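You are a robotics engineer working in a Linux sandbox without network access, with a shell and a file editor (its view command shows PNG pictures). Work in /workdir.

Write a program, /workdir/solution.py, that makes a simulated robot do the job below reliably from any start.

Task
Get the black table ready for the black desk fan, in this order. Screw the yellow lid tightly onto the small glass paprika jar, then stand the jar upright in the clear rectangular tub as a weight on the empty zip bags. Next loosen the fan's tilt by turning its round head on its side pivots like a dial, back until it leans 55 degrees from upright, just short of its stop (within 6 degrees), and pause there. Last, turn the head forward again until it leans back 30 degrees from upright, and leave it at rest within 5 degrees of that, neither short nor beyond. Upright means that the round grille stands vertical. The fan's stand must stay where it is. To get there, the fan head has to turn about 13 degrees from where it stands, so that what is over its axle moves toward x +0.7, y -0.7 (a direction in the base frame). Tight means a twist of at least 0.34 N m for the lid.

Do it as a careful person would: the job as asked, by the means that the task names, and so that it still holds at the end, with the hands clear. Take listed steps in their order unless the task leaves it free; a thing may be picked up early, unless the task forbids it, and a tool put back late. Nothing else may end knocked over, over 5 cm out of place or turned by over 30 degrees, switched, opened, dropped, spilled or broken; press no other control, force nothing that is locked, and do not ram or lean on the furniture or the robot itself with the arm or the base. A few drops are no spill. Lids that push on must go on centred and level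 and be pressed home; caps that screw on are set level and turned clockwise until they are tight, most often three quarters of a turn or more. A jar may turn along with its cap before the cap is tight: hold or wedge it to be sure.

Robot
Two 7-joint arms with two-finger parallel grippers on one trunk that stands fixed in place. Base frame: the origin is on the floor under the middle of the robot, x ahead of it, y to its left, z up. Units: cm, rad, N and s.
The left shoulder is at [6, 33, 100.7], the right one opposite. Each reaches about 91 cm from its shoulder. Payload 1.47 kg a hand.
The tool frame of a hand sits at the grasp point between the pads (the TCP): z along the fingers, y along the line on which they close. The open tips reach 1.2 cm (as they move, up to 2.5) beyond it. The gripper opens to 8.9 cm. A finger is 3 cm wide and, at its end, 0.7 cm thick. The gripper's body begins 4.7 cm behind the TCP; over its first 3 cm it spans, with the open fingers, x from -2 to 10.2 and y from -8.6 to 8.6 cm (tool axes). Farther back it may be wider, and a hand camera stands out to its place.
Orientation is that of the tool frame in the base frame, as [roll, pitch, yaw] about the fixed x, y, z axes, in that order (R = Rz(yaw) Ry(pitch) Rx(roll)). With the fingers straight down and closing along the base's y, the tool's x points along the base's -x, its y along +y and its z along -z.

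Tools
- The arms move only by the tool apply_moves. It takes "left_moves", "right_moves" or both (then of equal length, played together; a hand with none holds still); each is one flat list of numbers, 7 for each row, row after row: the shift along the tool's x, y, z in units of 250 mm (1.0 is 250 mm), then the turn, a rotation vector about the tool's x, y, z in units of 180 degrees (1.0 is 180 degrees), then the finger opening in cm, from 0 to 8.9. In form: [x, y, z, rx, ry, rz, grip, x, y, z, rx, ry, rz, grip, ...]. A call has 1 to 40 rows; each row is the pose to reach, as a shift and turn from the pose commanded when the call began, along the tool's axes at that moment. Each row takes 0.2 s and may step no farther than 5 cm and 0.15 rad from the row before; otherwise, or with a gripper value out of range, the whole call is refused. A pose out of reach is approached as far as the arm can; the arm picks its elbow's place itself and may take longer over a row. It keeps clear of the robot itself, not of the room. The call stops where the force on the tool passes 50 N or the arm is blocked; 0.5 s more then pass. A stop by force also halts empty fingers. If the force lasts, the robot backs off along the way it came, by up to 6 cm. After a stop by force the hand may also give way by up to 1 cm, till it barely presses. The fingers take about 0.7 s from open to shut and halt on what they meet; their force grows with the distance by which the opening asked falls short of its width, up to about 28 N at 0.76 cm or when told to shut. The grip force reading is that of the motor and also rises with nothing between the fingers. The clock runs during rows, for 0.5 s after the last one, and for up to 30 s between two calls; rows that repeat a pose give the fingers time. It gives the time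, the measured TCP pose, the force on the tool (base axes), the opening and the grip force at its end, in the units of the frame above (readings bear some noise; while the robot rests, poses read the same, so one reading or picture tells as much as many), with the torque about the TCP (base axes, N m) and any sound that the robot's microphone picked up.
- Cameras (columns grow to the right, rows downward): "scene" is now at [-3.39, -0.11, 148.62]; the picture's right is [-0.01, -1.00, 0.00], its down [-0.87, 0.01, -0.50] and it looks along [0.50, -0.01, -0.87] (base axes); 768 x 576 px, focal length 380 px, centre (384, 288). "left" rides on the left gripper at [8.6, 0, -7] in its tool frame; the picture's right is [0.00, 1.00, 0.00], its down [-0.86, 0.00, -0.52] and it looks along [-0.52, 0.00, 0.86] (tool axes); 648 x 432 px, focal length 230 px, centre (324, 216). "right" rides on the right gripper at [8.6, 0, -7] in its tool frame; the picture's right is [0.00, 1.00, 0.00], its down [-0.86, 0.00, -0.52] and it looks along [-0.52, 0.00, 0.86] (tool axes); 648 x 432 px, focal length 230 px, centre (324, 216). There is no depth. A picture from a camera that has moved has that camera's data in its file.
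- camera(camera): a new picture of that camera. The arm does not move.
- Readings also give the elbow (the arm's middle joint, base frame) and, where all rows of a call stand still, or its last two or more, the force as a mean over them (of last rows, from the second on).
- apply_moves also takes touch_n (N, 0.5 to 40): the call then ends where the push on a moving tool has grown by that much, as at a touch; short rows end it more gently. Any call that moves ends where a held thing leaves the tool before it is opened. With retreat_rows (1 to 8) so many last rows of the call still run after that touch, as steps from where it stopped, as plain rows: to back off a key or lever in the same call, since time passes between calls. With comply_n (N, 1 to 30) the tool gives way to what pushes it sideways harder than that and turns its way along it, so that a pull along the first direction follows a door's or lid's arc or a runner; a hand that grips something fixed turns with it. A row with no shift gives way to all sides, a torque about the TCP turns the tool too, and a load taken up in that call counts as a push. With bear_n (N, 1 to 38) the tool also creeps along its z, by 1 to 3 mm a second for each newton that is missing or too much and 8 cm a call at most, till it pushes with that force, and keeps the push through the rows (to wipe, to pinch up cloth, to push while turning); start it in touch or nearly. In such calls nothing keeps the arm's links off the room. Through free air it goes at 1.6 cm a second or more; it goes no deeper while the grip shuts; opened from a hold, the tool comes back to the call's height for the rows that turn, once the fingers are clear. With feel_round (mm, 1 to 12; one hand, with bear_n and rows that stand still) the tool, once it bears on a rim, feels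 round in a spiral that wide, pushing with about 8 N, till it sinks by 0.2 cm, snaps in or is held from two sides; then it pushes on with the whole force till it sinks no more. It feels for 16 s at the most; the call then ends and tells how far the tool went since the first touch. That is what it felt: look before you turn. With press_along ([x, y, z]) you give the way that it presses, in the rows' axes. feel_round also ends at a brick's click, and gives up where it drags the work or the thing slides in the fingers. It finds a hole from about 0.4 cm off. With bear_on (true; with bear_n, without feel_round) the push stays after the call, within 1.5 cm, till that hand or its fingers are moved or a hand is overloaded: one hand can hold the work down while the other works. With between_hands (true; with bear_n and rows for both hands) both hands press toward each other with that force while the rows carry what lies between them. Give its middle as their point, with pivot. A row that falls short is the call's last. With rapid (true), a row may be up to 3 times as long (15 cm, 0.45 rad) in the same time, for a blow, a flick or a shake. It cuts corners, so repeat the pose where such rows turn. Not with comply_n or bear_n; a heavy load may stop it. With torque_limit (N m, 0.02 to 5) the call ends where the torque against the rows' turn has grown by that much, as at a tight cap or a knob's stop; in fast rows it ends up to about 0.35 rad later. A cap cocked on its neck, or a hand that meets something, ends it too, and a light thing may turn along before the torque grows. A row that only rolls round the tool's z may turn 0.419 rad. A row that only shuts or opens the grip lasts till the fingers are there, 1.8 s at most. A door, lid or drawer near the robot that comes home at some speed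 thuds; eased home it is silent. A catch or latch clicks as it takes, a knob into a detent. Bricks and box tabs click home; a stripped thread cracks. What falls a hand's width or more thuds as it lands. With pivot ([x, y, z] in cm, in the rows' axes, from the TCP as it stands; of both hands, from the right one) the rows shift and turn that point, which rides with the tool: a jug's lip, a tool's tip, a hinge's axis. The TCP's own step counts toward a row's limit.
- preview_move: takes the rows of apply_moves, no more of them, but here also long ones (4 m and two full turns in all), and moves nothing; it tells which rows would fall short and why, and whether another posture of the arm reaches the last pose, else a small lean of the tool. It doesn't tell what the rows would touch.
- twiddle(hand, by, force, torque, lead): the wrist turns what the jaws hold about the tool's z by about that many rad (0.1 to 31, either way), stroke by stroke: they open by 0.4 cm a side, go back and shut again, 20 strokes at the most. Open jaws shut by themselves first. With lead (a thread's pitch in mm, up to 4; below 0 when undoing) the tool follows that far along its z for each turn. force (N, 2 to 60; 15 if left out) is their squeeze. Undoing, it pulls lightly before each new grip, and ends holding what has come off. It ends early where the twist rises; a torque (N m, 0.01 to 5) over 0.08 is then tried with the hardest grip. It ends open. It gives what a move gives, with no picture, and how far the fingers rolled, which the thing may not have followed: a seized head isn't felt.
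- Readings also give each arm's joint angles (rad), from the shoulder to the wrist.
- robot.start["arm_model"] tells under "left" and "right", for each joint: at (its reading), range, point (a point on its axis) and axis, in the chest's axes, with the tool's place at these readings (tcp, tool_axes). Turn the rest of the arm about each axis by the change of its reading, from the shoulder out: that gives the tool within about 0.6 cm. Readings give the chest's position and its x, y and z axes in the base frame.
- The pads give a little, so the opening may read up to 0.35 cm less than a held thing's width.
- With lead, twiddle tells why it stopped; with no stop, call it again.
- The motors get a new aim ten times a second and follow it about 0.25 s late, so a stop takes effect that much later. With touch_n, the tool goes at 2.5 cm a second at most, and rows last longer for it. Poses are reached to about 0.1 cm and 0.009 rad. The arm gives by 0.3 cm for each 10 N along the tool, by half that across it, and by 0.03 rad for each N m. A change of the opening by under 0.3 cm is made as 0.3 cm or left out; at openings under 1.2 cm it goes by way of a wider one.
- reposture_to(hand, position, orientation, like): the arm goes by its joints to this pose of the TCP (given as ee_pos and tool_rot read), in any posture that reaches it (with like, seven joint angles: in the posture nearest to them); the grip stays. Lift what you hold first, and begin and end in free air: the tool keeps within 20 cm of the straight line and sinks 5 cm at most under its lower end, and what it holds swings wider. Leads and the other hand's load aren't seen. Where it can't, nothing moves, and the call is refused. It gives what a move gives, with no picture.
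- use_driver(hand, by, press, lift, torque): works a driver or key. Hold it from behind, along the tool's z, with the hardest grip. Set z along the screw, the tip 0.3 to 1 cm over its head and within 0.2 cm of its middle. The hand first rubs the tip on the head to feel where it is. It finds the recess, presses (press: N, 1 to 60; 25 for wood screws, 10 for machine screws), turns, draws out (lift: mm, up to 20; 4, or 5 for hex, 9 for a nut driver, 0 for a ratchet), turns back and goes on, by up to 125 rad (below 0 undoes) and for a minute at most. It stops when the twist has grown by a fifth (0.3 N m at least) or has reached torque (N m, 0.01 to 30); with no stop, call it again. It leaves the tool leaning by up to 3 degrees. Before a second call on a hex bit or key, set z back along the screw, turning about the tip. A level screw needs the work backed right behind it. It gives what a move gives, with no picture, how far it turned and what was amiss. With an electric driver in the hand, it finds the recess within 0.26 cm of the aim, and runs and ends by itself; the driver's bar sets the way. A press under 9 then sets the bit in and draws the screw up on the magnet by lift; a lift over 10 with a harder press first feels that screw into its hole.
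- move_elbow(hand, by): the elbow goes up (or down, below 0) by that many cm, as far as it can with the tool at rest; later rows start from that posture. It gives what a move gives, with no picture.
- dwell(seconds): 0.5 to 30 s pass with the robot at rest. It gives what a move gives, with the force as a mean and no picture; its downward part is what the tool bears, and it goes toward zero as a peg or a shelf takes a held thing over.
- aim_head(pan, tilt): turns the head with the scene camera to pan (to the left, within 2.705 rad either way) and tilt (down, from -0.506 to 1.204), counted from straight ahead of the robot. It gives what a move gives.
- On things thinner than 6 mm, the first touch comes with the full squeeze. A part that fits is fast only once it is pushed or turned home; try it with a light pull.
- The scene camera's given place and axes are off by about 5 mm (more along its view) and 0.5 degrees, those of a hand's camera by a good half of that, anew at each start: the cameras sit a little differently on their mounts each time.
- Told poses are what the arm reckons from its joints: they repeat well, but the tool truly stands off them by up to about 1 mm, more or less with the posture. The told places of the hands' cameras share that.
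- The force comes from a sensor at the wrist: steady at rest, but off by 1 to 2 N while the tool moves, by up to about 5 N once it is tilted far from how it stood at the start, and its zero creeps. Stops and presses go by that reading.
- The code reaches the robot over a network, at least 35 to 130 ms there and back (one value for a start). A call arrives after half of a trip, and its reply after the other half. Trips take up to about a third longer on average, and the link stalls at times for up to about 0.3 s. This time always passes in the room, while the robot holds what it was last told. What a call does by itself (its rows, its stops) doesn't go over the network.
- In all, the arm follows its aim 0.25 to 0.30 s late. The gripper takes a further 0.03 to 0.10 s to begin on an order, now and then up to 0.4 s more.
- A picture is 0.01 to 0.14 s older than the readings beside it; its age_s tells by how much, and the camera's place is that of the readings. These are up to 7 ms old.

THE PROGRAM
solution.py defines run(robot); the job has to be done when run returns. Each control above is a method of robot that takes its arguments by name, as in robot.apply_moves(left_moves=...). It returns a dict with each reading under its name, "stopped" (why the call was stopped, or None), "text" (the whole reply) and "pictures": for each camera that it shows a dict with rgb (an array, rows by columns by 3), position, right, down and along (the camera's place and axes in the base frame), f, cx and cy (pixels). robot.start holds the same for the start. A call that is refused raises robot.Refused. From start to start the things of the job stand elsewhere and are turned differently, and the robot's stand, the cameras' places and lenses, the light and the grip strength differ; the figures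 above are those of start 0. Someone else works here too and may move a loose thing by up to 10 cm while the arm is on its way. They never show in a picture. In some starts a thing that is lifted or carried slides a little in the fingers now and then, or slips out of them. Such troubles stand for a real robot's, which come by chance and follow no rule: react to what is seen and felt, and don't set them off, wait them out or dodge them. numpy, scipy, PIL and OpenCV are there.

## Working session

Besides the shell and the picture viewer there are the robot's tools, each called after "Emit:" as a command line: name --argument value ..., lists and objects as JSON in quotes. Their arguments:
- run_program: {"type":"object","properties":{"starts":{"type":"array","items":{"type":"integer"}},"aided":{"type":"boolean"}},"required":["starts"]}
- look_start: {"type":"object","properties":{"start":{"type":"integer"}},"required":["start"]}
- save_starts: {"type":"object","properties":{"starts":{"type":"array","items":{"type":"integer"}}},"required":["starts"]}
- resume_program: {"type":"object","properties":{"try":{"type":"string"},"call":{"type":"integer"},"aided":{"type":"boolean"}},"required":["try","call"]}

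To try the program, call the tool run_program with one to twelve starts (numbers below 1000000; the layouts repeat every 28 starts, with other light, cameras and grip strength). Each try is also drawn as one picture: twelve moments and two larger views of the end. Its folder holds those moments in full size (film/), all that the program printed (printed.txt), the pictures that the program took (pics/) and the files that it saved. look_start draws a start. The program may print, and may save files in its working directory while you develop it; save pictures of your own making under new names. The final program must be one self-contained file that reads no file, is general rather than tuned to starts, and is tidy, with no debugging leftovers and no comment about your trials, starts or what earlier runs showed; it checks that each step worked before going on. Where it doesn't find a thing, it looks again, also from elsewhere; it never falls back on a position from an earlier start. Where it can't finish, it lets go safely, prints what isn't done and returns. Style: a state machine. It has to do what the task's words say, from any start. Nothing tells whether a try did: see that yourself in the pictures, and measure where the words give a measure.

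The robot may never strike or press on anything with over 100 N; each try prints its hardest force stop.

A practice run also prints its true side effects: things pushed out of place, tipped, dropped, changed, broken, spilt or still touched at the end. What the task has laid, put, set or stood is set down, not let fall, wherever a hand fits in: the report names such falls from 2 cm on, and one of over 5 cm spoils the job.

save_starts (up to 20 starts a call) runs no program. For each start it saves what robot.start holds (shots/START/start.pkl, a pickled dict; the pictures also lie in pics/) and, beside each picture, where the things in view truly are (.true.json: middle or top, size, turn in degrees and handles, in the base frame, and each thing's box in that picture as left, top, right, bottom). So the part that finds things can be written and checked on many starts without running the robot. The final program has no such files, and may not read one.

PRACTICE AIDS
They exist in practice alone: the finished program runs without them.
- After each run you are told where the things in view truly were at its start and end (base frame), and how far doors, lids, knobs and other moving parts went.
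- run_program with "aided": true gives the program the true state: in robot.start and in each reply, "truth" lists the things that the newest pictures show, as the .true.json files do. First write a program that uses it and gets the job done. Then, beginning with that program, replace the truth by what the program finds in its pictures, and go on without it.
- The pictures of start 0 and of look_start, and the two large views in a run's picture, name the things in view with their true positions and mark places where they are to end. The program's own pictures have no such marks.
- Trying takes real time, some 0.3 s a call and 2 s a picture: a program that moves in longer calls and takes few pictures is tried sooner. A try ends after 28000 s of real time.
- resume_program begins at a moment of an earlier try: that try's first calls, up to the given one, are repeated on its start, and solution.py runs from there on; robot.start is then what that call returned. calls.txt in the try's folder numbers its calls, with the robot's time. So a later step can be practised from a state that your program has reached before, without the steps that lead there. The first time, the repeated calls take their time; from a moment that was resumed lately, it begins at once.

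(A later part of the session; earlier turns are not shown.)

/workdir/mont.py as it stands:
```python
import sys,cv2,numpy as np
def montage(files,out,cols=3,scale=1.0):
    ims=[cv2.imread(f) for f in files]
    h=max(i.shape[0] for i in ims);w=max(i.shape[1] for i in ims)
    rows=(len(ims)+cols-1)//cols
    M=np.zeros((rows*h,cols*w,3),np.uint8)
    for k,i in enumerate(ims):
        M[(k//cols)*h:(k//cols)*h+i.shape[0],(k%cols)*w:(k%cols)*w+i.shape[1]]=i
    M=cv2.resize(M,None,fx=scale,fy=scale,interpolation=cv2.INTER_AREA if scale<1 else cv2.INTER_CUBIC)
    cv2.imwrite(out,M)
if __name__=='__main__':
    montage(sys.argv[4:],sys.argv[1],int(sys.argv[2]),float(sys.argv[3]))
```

View /workdir/v/a.png

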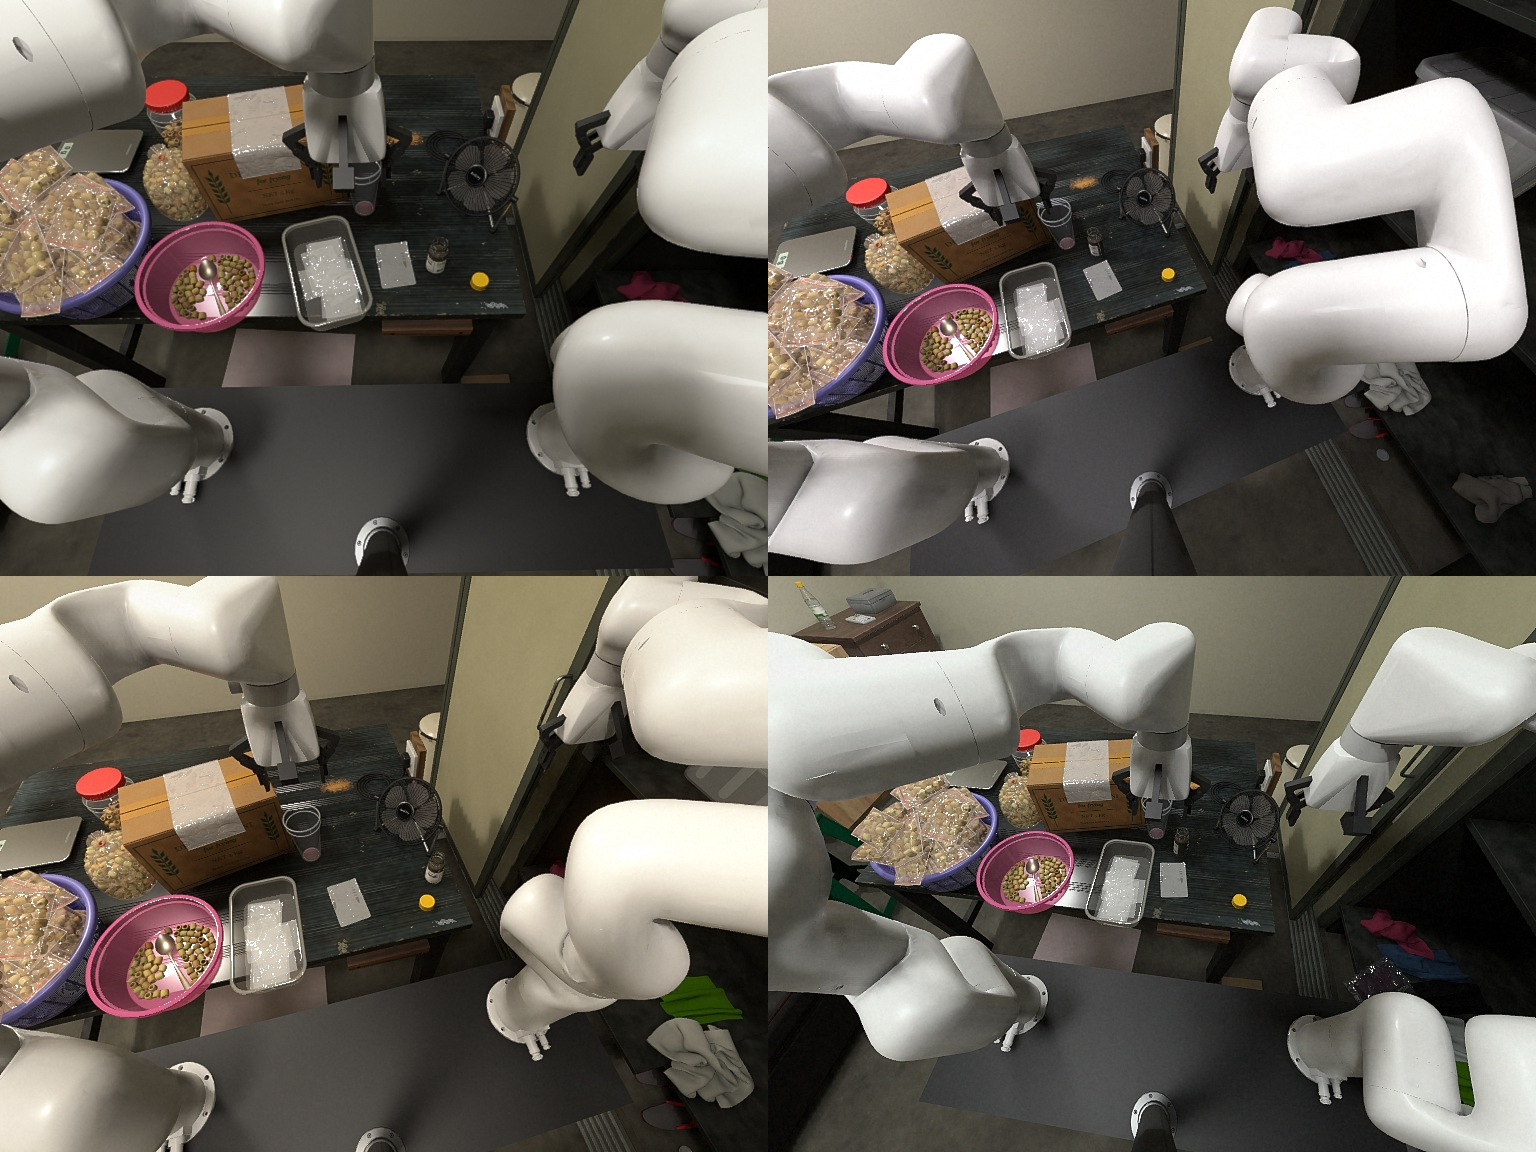

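View /workdir/v/b.png

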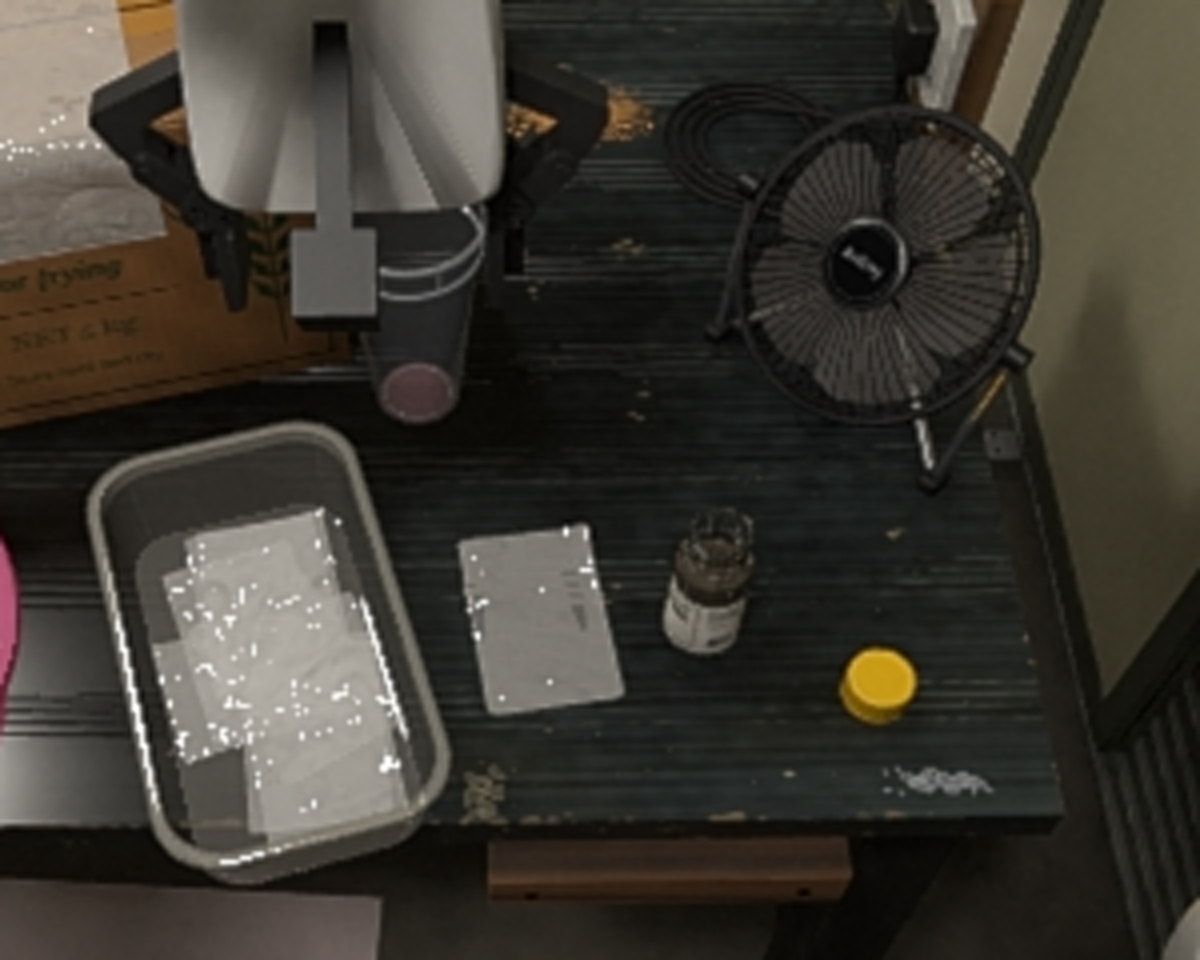

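```bash
cd /workdir; cat > lib.py <<'E'
import math, pickle
import numpy as np, cv2
from scipy.spatial.transform import Rotation as Rot

def unit(v):
    v=np.asarray(v,float); return v/np.linalg.norm(v)
def frame(z,x):
    z=unit(z); x=np.asarray(x,float); x=unit(x-z*(x@z)); return np.column_stack([x,np.cross(z,x),z])
def down(yaw=math.pi):
    return frame([0,0,-1],[math.cos(yaw),math.sin(yaw),0])
class B:
    def __init__(s,robot):
        s.r=robot; s.last=robot.start; s.grip={h:min(8.9,robot.start[h+'_gripper_width']) for h in('left','right')}; s.n=0; s.truth={}
        s.take(robot.start)
    def take(s,r):
        if 'left_ee_pos' in r: s.last=r
        for t in r.get('truth',[]) or []: s.truth[t['name']]=t
        return r
    def pose(s,h):
        return np.array(s.last[h+'_ee_pos'],float),Rot.from_euler('xyz',s.last[h+'_tool_rot']).as_matrix()
    def rows(s,h,p,R,grip,step=4.0,turn=0.13,hold=0):
        p0,R0=s.pose(h)
        if R is None: R=R0
        d=R0.T@(np.asarray(p,float)-p0); w=Rot.from_matrix(R0.T@R).as_rotvec()
        n=max(1,math.ceil(np.linalg.norm(d)/step),math.ceil(np.linalg.norm(w)/turn))
        out=[]
        for k in list(range(1,n+1))+[n]*hold: out+=list(d*k/n/25)+list(w*k/n/math.pi)+[grip]
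        return [float(v) for v in out]
    def move(s,h,p,R=None,grip=None,step=4.0,turn=0.13,hold=0,**kw):
        if grip is not None: s.grip[h]=grip
        r=s.take(s.r.apply_moves(**{h+'_moves':s.rows(h,p,R,s.grip[h],step,turn,hold)},**kw))
        e=np.linalg.norm(s.pose(h)[0]-p)
        print('move',h,np.round(p,2),'err %.2f'%e,'stop',r['stopped'],'F',r[h+'_wrist_force'],'M',r[h+'_moment'],'w',r[h+'_gripper_width'],'q',r[h+'_joint angles'])
        return r
    def setgrip(s,h,g):
        s.grip[h]=g
        r=s.take(s.r.apply_moves(**{h+'_moves':[0,0,0,0,0,0,g]}))
        print('grip',h,g,'w',r[h+'_gripper_width'],r[h+'_grip_force'],'F',r[h+'_wrist_force'],'M',r[h+'_moment'])
        return r
    def pic(s,c,name=None):
        r=s.take(s.r.camera(camera=c)); p=r['pictures'][c]
        if name:
            pickle.dump({'pic':{k:np.array(v) for k,v in p.items()},'truth':r.get('truth'),'L':s.pose('left'),'R':s.pose('right')},open(name+'.pkl','wb'))
        return p
    def look(s,h,target,direction,dist,xhint,name=None):
        # hand camera looks along direction at target
        a=unit(direction); F=frame(a,xhint)
        C=frame([-0.517,0,0.856],[1,0,0])
        R=F@C.T
        p=np.asarray(target)-a*dist-R@np.array([8.6,0,-7])
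        s.move(h,p,R)
        return s.pic(h,name)
E
cat > mk.sh <<'E'
#!/bin/bash
cat lib.py $1 > solution.py
E
chmod +x mk.sh
cat > e1.py <<'E'
def run(robot):
    b=B(robot)
    print(robot.start.keys())
    r=b.move('left',[35,25,110],down())
    print(r['text']); print(r.keys(), r['pictures'].keys())
    b.pic('scene','s0')
    T=b.truth
    jar=np.array(T['paprika jar']['centre']); fan=np.array(T['fan head']['pivot']); lid=np.array(T['lid']['centre'])
    b.move('right',[44,-20,106],down())
    b.look('right',fan,[0.52,-0.53,-0.67],26,[-1,1,0],'f1')
    b.look('right',fan,[0.5,0.0,-0.85],28,[-1,0,0],'f2')
    b.look('right',fan,[0.5,0.5,-0.7],28,[-1,-1,0],'f3')
    b.look('right',fan,[0.7,0.7,-0.3],28,[0,0,1],'f4')
    b.move('right',[44,-25,100],down())
    b.look('right',jar+[0,0,2],[0.517,0,-0.856],19,[-1,0,0],'j1')
    b.look('right',jar+[0,0,2],[0.85,0.2,-0.4],18,[0,0,1],'j2')
    b.move('right',[40,-23,100],down())
    b.move('right',lid+[0,0,5],down())
    b.pic('right','l1')
    b.move('right',[40,-23,100],down())
    r=b.take(robot.aim_head(pan=-0.7,tilt=0.7)); print(r['text'],r['pictures'].keys())
E
./mk.sh e1.py
```

```text
(no output)
```

Emit:
run_program --starts '[0]' --aided true

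```text
start 0: the program ran to its end; ended at 35 s after 21 calls; force stops 0; side effects: none; picture: runs/003_start0/film.png
truly, at the start (base frame, cm): paprika jar middle [44.4, -13.2, 77.0], turned -164.0 degrees; clear tub middle [41.1, 11.7, 75.2], turned 106.0 degrees; fan head middle [62.9, -24.3, 82.2], turned to 42.0 degrees (shut 0.0, open 60.0); fan rotor middle [62.7, -24.1, 82.5], turned to -0.0 degrees (shut 0.0, open 360.0); zip bag middle [37.8, 9.3, 72.5]; zip bag middle [41.4, 10.5, 72.7]; zip bag middle [37.1, 8.8, 72.4]; zip bag middle [41.5, 11.9, 72.6]; lid middle [40.0, -23.0, 72.9], turned -90.0 degrees; zip bag middle [43.9, 13.1, 72.5]; clear cup middle [62.7, 3.6, 79.5], turned -90.0 degrees; zip bag middle [46.1, 12.0, 72.6]; zip bag middle [45.4, -3.7, 72.1]; zip bag middle [46.1, 12.4, 72.4]; box front flap middle [66.2, 25.1, 92.7], turned to -0.0 degrees (shut 0.0, open 170.0); glove pack middle [68.3, 25.3, 92.2], its own corners [[59.0, 29.7, 86.6], [61.9, 17.1, 86.6], [81.7, 21.7, 93.1], [78.7, 34.4, 93.1]], 84% lying open
truly, at the end (base frame, cm): paprika jar middle [44.4, -13.2, 77.0], turned -164.0 degrees; clear tub middle [41.1, 11.7, 75.2], turned 106.0 degrees; fan head middle [62.9, -24.3, 82.2], turned to 42.0 degrees (shut 0.0, open 60.0); lid middle [40.0, -23.0, 72.9], turned -90.0 degrees; fan rotor middle [62.7, -24.1, 82.5], turned to -0.0 degrees (shut 0.0, open 360.0); zip bag middle [45.4, -3.7, 72.1]; box front flap middle [66.2, 25.1, 92.7], turned to -0.0 degrees (shut 0.0, open 170.0); pink bowl middle [38.8, 37.0, 76.4], turned -90.0 degrees; macaroni puff middle [36.8, 28.9, 73.1], turned -70.0 degrees; macaroni puff middle [35.2, 29.7, 73.1], turned -65.0 degrees; macaroni puff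 middle [38.6, 28.6, 73.1], turned 69.0 degrees; macaroni puff middle [36.9, 30.5, 73.2], turned 86.0 degrees; macaroni puff middle [34.0, 30.8, 73.1], turned -28.0 degrees; macaroni puff middle [35.7, 31.4, 73.2], turned 67.0 degrees; macaroni puff middle [40.3, 28.7, 73.1], turned -45.0 degrees; macaroni puff middle [39.5, 30.1, 73.1], turned -71.0 degrees
truly, parts that move: fan head turns from 0 (shut) to 60 (open) degrees: 42 at the start, 42 to 42 on the way, 42 at the end; fan rotor turns from 0 (shut) to 360 (open) degrees: -0 at the start, -0 to -0 on the way, -0 at the end; box front flap turns from 0 (shut) to 170 (open) degrees: -0 at the start, -0 to -0 on the way, -0 at the end; fan switch slides from 0 (shut) to 14 (open) mm: 0 at the start, 0 to 0 on the way, 0 at the end
.04 stop None F [-0.3, -0.1, -0.1] M [0.02, -0.04, 0.01] w 8.88 q [-1.127, -0.75, 1.033, 2.0, 0.623, 1.583, 2.911]
move right [ 56.4  -17.51  95.8 ] err 6.18 stop None F [0.0, -0.2, -0.3] M [0.01, 0.0, 0.0] w 8.88 q [-1.782, -1.721, 0.869, 1.925, 1.44, 2.1, 3.058]
move right [ 57.02 -24.    99.63] err 0.14 stop None F [0.1, -0.2, -0.3] M [0.03, 0.01, 0.0] w 8.88 q [-2.051, -1.499, 1.007, 1.646, 1.428, 2.135, 2.519]
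move right [ 55.74 -30.96  97.61] err 0.13 stop None F [-0.1, -0.9, -0.3] M [0.13, -0.02, 0.02] w 8.88 q [-2.03, -1.503, 1.061, 1.997, 1.557, 2.028, 1.511]
move right [ 50.05 -36.65  84.11] err 2.10 stop None F [0.8, -0.1, 1.1] M [-0.14, 0.04, 0.11] w 8.88 q [-3.061, -0.953, 2.351, 2.171, 1.812, 2.351, 3.061]
move right [ 44 -25 100] err 0.09 stop None F [0.2, -0.1, 0.0] M [0.02, 0.02, 0.0] w 8.88 q [-1.461, -1.21, 1.044, 2.152, 0.969, 1.765, 2.51]
move right [ 43.18 -13.2   88.26] err 0.12 stop None F [-0.2, 0.2, -0.2] M [-0.02, -0.02, 0.0] w 8.88 q [-1.26, -1.395, 1.3, 2.234, 1.267, 1.674, 2.751]
move right [ 36.19 -15.13  78.75] err 5.29 stop stopped in row 15 (right hand): the arm was blocked (arm near the robot's body); the commanded pose is now the measured one F [0.3, -0.4, 1.4] M [-0.13, 0.11, 0.07] w 8.88 q [-0.838, -0.019, 0.946, 2.875, 2.075, 1.04, 2.592]
move right [ 40 -23 100] err 0.17 stop None F [-0.3, -0.2, 0.1] M [0.04, -0.03, 0.0] w 8.88 q [-0.84, -0.731, 0.883, 2.309, 0.552, 1.381, 2.925]
move right [ 40.  -23.   77.9] err 0.07 stop None F [0.1, 0.2, 0.1] M [-0.03, 0.01, 0.01] w 8.88 q [-1.295, -0.487, 1.682, 2.604, 0.846, 0.667, 2.815]
move right [ 40 -23 100] err 0.04 stop None F [-0.1, -0.3, -0.2] M [0.05, 0.0, 0.0] w 8.88 q [-0.846, -0.74, 0.885, 2.316, 0.56, 1.379, 2.913]
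t: 35.1
left_ee_pos: [35.09, 24.93, 110.01]
left_tool_rot: [-3.142, 0.0, -3.141]
left_wrist_force: [0.0, -0.1, 0.0]
left_moment: [0.01, 0.0, 0.0]
left_gripper_width: 8.88
left_grip_force: 0.0
left_joint angles: [0.456, -0.593, -0.127, 2.189, -0.072, 1.543, -2.789]
left_elbow: [-4.62, 38.91, 127.91]
right_ee_pos: [39.96, -23.02, 99.98]
right_tool_rot: [-3.14, 0.004, 3.142]
right_wrist_force: [-0.2, -0.2, -0.2]
right_moment: [0.03, -0.03, 0.0]
right_gripper_width: 8.88
right_grip_force: 0.0
right_joint angles: [-0.846, -0.74, 0.885, 2.316, 0.559, 1.379, 2.913]
right_elbow: [-2.41, -17.4, 124.6]
chest position: [-0.0, -0.01, 100.7]
chest axes: [[1.0, 0.0, 0.0], [0.0, 1.0, 0.0], [0.0, 0.0, 1.0]]
head pan, tilt: [-0.698, 0.702]
stops so far: 1 dict_keys([])
```

```bash
cd /workdir; ls -R runs/003_start0; head -c 2500 runs/003_start0/printed.txt; cat runs/003_start0/calls.txt | cut -c1-200; python3 mont.py v/a.png 2 1.25 $(ls runs/003_start0/pics/*right.png | tail -7 | head -4)
```

```text
runs/003_start0:
calls.txt
f1.pkl
f2.pkl
f3.pkl
f4.pkl
film
film.png
j1.pkl
j2.pkl
l1.pkl
pics
printed.txt
s0.pkl
solution.py

runs/003_start0/film:
00_0s.png
01_3s.png
02_3s.png
03_8s.png
04_15s.png
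05_15s.png
06_21s.png
07_21s.png
08_30s.png
09_35s.png
10_35s.png
11_35s.png

runs/003_start0/pics:
000_left.json
000_left.png
000_right.json
000_right.png
000_scene.json
000_scene.png
002_scene.json
002_scene.png
005_right.json
005_right.png
008_right.json
008_right.png
010_right.json
010_right.png
013_right.json
013_right.png
017_right.json
017_right.png
019_right.json
019_right.png
023_right.json
023_right.png
dict_keys(['stopped', 'text', 't', 'left_ee_pos', 'left_tool_rot', 'left_wrist_force', 'left_moment', 'left_gripper_width', 'left_grip_force', 'left_joint angles', 'left_elbow', 'right_ee_pos', 'right_tool_rot', 'right_wrist_force', 'right_moment', 'right_gripper_width', 'right_grip_force', 'right_joint angles', 'right_elbow', 'chest position', 'chest axes', 'head pan, tilt', 'truth', 'pictures', 'arm_model'])
move left [ 35  25 110] err 0.11 stop None F [-0.1, 0.1, 0.3] M [-0.01, -0.02, 0.0] w 8.88 q [0.456, -0.593, -0.127, 2.189, -0.072, 1.545, -2.789]
t: 2.6
left_ee_pos: [35.09, 24.93, 110.01]
left_tool_rot: [-3.142, 0.0, -3.141]
left_wrist_force: [-0.1, 0.1, 0.3]
left_moment: [-0.01, -0.02, 0.0]
left_gripper_width: 8.88
left_grip_force: 0.1
left_joint angles: [0.456, -0.593, -0.127, 2.189, -0.072, 1.545, -2.789]
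left_elbow: [-4.51, 38.91, 127.92]
right_ee_pos: [41.36, -36.08, 106.5]
right_tool_rot: [-3.141, 0.0, -3.141]
right_wrist_force: [-0.1, -0.3, -0.1]
right_moment: [0.04, -0.01, -0.01]
right_gripper_width: 8.88
right_grip_force: 0.0
right_joint angles: [-1.129, -0.649, 0.757, 2.147, 0.429, 1.506, 2.628]
right_elbow: [2.98, -18.19, 126.29]
left joints allow a turn about the tool's z of: [1.745, -6.283]
chest position: [-0.01, -0.01, 100.7]
chest axes: [[1.0, 0.0, 0.0001], [0.0, 1.0, 0.0], [-0.0001, 0.0, 1.0]]
head pan, tilt: [-0.016, 1.051]
dict_keys(['stopped', 'text', 't', 'left_ee_pos', 'left_tool_rot', 'left_wrist_force', 'left_moment', 'left_gripper_width', 'left_grip_force', 'left_joint angles', 'left_elbow', 'right_ee_pos', 'right_tool_rot', 'right_wrist_force', 'right_moment', 'right_gripper_width', 'right_grip_force', 'right_joint angles', 'right_elbow', "left joints allow a turn about the tool's z of", 'chest position', 'chest axes', 'head pan, tilt', 'truth', 'pictures']) dict_keys([])
move right [ 44 -20 106] err 0.04 stop None F [-0.3, -0.1, -0.1] M [0.02, -0.04, 0.01] w 8.88 q [-1.127, -0.75, 1.033, 2.0, 0.623, 1.583, 2.911]
move right [ 56.4  -17.51  95.8 ] err 6.18 stop None F [0.0, -0.2, -0.3] M [0.01, 0.0, 0.0] w 8.88 q [-1.782, -1.721, 0.869, 1.925, 1.44, 2.1, 3.058]
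move right [ 57.02 -24.    99.63] err 0.14 stop None F [0.1, -0.2, -0.3] M [0.03, 0.01, 0.0] w 8.88 q [-2.051, -1.499, 1.007, 1.646, 1.428, 2.135, 2.519]
move right [ 55.74 -30.96  97.61] err 0.13 stop None F [-0.1, -0.9, -0.3] M [0.13, -0.02, 0.02] w 8.88 q [-2.03, -1.503, 1.061, 1.997, 1.557, 2.028, 1.511]
move right [ 50.05 -36.65  84.11] err 2.10 stop None F [0.1 2.6 s apply_moves
2 2.8 s camera
3 4.5 s apply_moves
4 6.3 s apply_moves
5 6.4 s camera
6 7.9 s apply_moves
7 8.0 s camera
8 10.1 s apply_moves
9 10.2 s camera
10 15.3 s apply_moves
11 15.4 s camera
12 19.7 s apply_moves
13 21.3 s apply_moves
14 21.4 s camera
15 26.1 s apply_moves
16 26.2 s camera
17 29.5 s apply_moves
18 31.4 s apply_moves
19 31.5 s camera
20 33.5 s apply_moves
21 35.1 s aim_head
```

View /workdir/runs/003_start0/film.png

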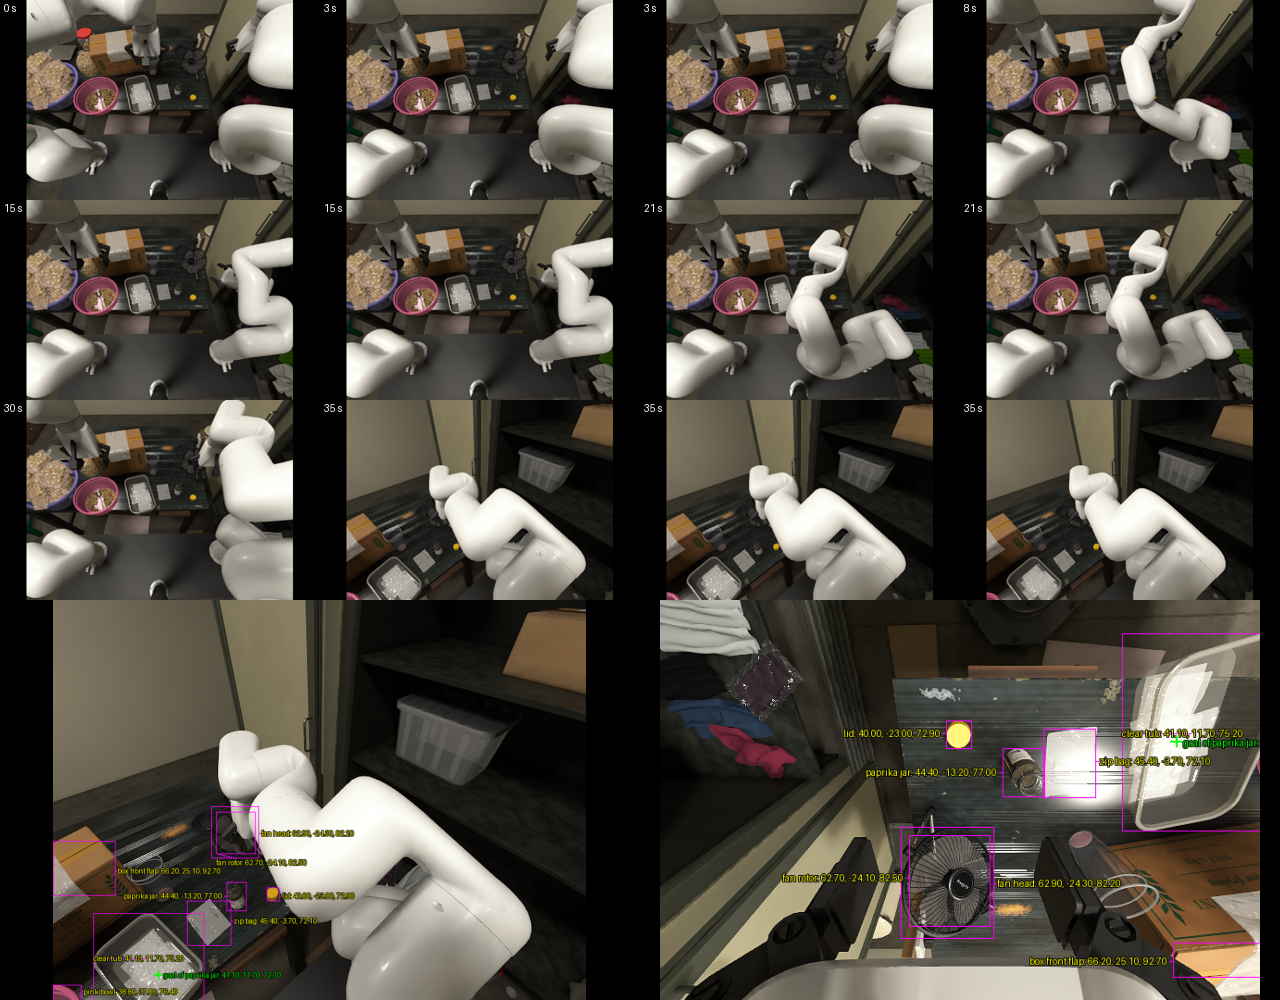

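View /workdir/v/a.png

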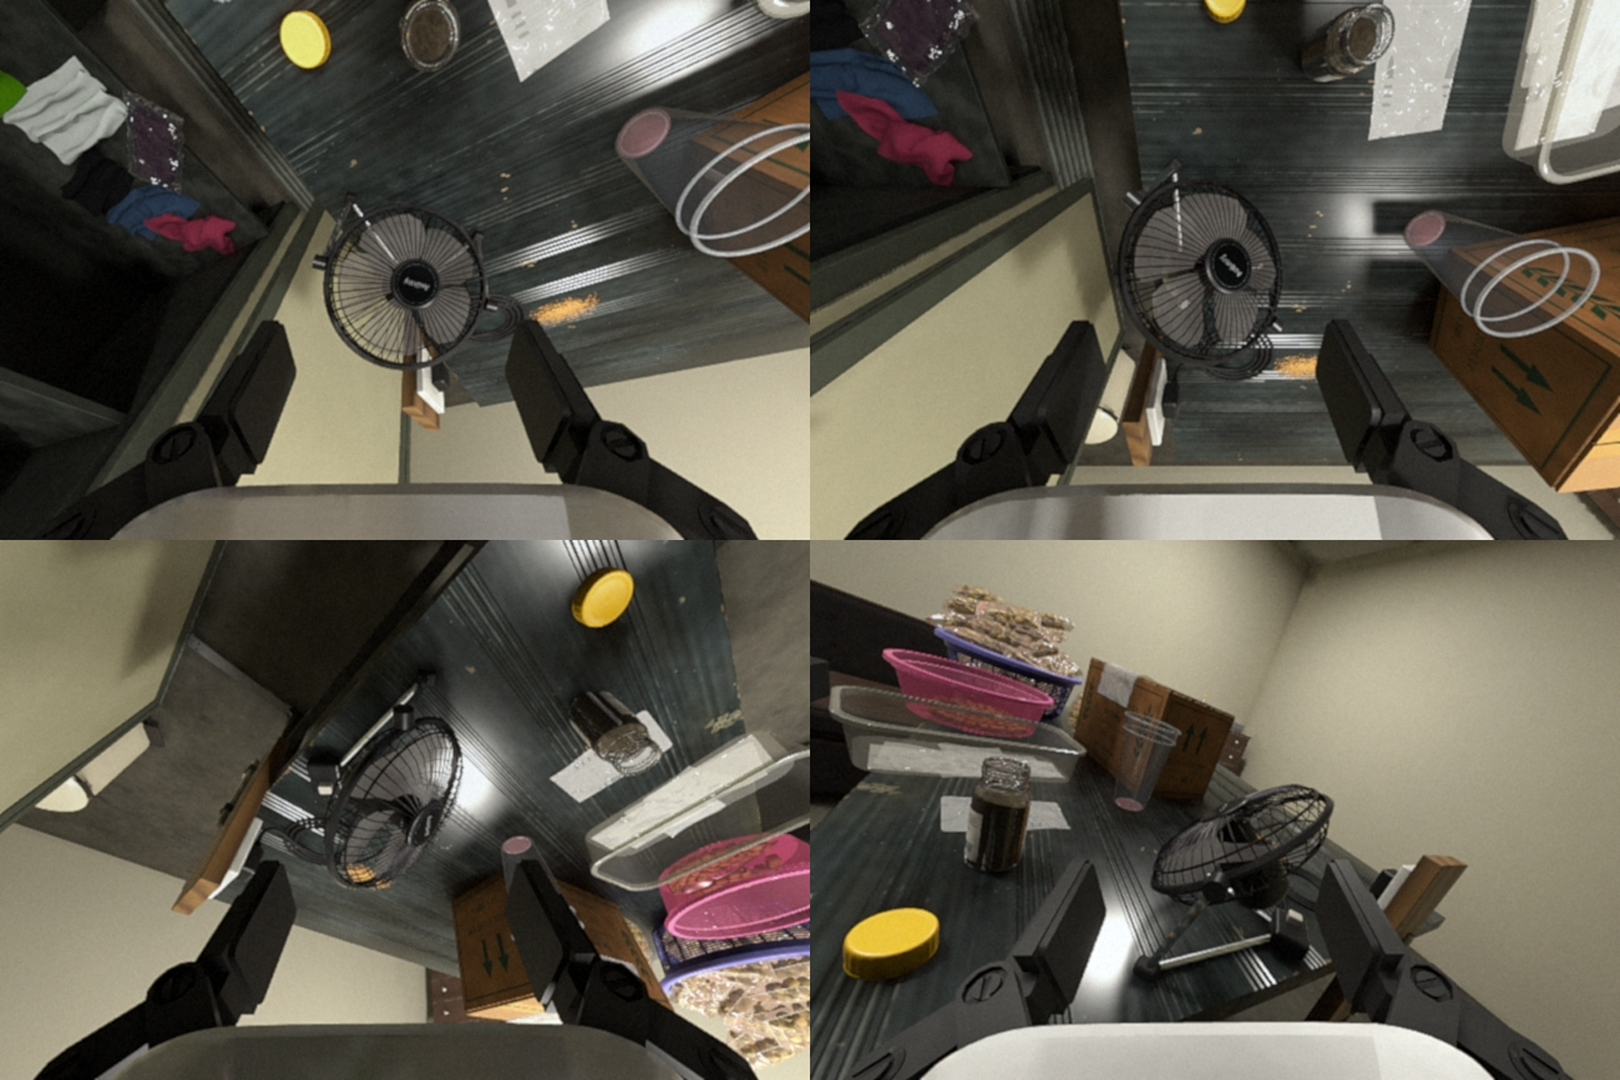

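```bash
cd /workdir; python3 -c "
import cv2,numpy as np
def c(f,x0,y0,x1,y1,s):
    i=cv2.imread('runs/003_start0/pics/'+f)[y0:y1,x0:x1]
    i=(255*(i/255.)**0.6).astype(np.uint8)
    return cv2.resize(i,None,fx=s,fy=s,interpolation=cv2.INTER_CUBIC)
a=c('013_right.png',240,180,440,380,4); b=c('010_right.png',200,90,400,290,4)
cv2.imwrite('v/b.png',np.hstack([a,b]))
"; python3 mont.py v/a.png 3 0.9 runs/003_start0/pics/{017,019,023}_right.png
```

```text
(no output)
```

View /workdir/v/b.png

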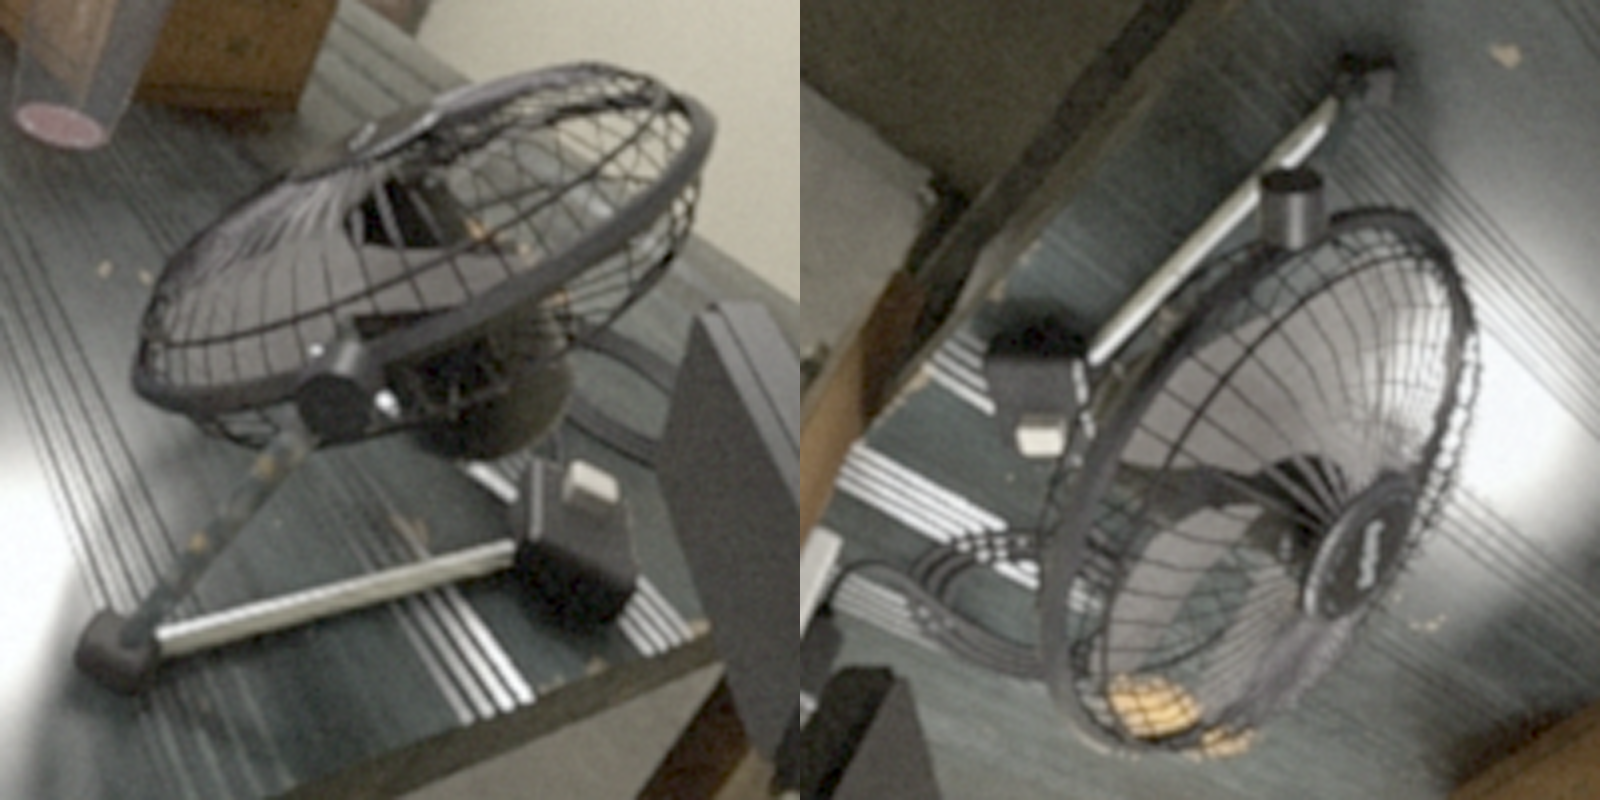

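View /workdir/v/a.png

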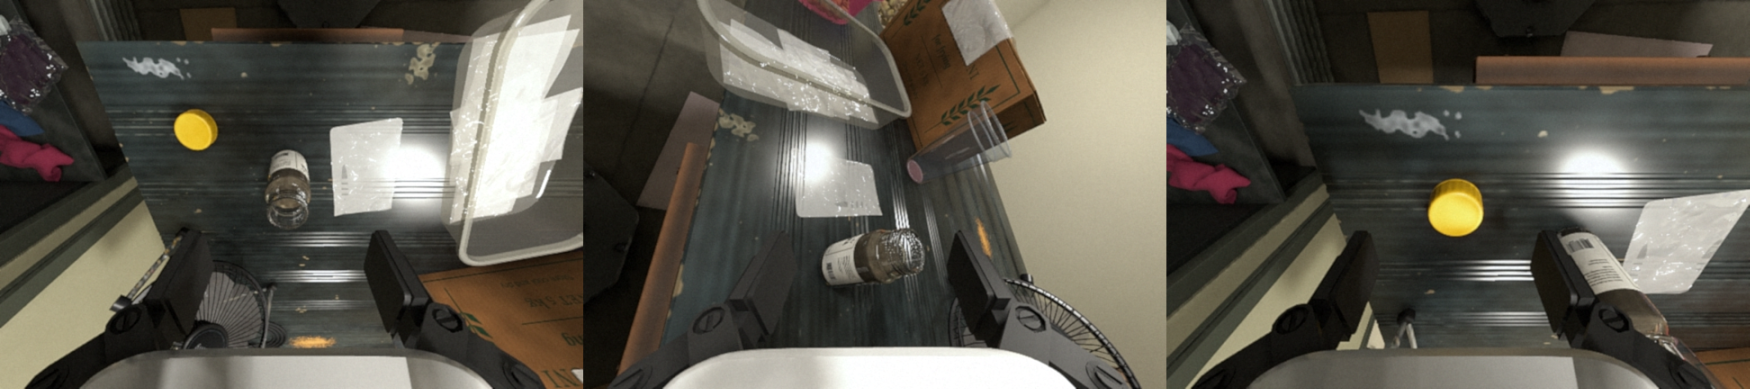

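```bash
cd /workdir; cat > ov.py <<'E'
import pickle,numpy as np,cv2,math
def load(f): 
    d=pickle.load(open(f,'rb')); return d['pic'],d
def proj(p,P):
    d=np.asarray(P,float)-np.asarray(p['position'],float); z=d@p['along']
    return np.stack([p['cx']+p['f']*(d@p['right'])/z,p['cy']+p['f']*(d@p['down'])/z],-1)
def ray(p,u,v):
    d=np.asarray(p['along'])+np.asarray(p['right'])*(u-p['cx'])/p['f']+np.asarray(p['down'])*(v-p['cy'])/p['f']; return d/np.linalg.norm(d)
def tri(obs):
    A=np.zeros((3,3));b=np.zeros(3)
    for p,u,v in obs:
        d=ray(p,u,v);M=np.eye(3)-np.outer(d,d);A+=M;b+=M@np.asarray(p['position'])
    return np.linalg.solve(A,b)
def circ(c,e1,e2,r,n=90):
    t=np.linspace(0,2*np.pi,n,endpoint=False)[:,None]; return np.asarray(c)+r*(np.cos(t)*np.asarray(e1)+np.sin(t)*np.asarray(e2))
def crop(p,centre,half,scale,curves=(),gamma=0.6):
    c=proj(p,centre); x0=int(c[0]-half);y0=int(c[1]-half)
    im=cv2.warpAffine(np.ascontiguousarray(p['rgb'][...,::-1]),np.array([[scale,0,(-x0+.5)*scale-.5],[0,scale,(-y0+.5)*scale-.5]],float),(int(2*half*scale),)*2,flags=cv2.INTER_CUBIC)
    im=(255*(im/255.)**gamma).astype(np.uint8)
    cols=[(0,0,255),(0,255,0),(255,128,0),(0,255,255),(255,0,255),(255,255,0)]
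    for k,P in enumerate(curves):
        for q in np.atleast_2d(proj(p,P)):
            cv2.circle(im,(int((q[0]-x0)*scale),int((q[1]-y0)*scale)),1,cols[k%6],-1)
    return im
E
cat > t1.py <<'E'
from ov import *
piv=np.array([62.66,-24.03,82.6]);th=math.radians(42);a=np.array([.713,.701,0]);b=np.array([.701,-.713,0]);z=np.array([0,0,1.])
up=b*math.sin(th)+z*math.cos(th);n=-b*math.cos(th)+z*math.sin(th)
ims=[]
for f in ['f1','f2','f3','f4']:
    p,d=load(f'runs/003_start0/{f}.pkl')
    ims.append(crop(p,piv,110,3.5,[circ(piv,a,up,8.8),circ(piv+n*3.2,a,up,2.1,30),circ(piv+n*1.9,a,up,7.6,50),[piv+a*10.3,piv-a*10.3]]))
cv2.imwrite('v/a.png',np.vstack([np.hstack(ims[:2]),np.hstack(ims[2:])]))
p3,_=load('runs/003_start0/f3.pkl');p4,_=load('runs/003_start0/f4.pkl');p2,_=load('runs/003_start0/f2.pkl');p1,_=load('runs/003_start0/f1.pkl')
def loc(P): d=P-piv; return np.round([d@a,d@b,P[2]-72],2)
print('foot',loc(tri([(p4,240+115/4,180+655/4),(p3,200+565/4,90+75/4)])))
print('knob',loc(tri([(p4,240+335/4,180+405/4),(p3,200+490/4,90+185/4)])))
print('switch',loc(tri([(p4,240+590/4,180+480/4),(p3,200+240/4,90+440/4)])))
print('barend',loc(tri([(p4,240+515/4,180+550/4),(p3,200+295/4,90+355/4)])))
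# door corner
ps,_=load('runs/003_start0/s0.pkl')
def floor(p,u,v,z=0):
    d=ray(p,u,v);return p['position']+d*(z-p['position'][2])/d[2]
print('door foot',floor(ps,535,292),floor(ps,522,215))
print('table corner',floor(ps,525,314,72),floor(ps,480,76,72))
E
python3 t1.py
```

```text
foot [-9.   -2.27  0.98]
knob [-10.22  -0.02  10.61]
switch [3.94 9.52 3.35]
barend [1.56 7.59 1.07]
door foot [ 78.50655105 -68.9623676    0.        ] [123.08929789 -71.85052502   0.        ]
table corner [ 33.25121363 -32.17674782  72.        ] [123.19896616 -34.74598986  72.        ]
```

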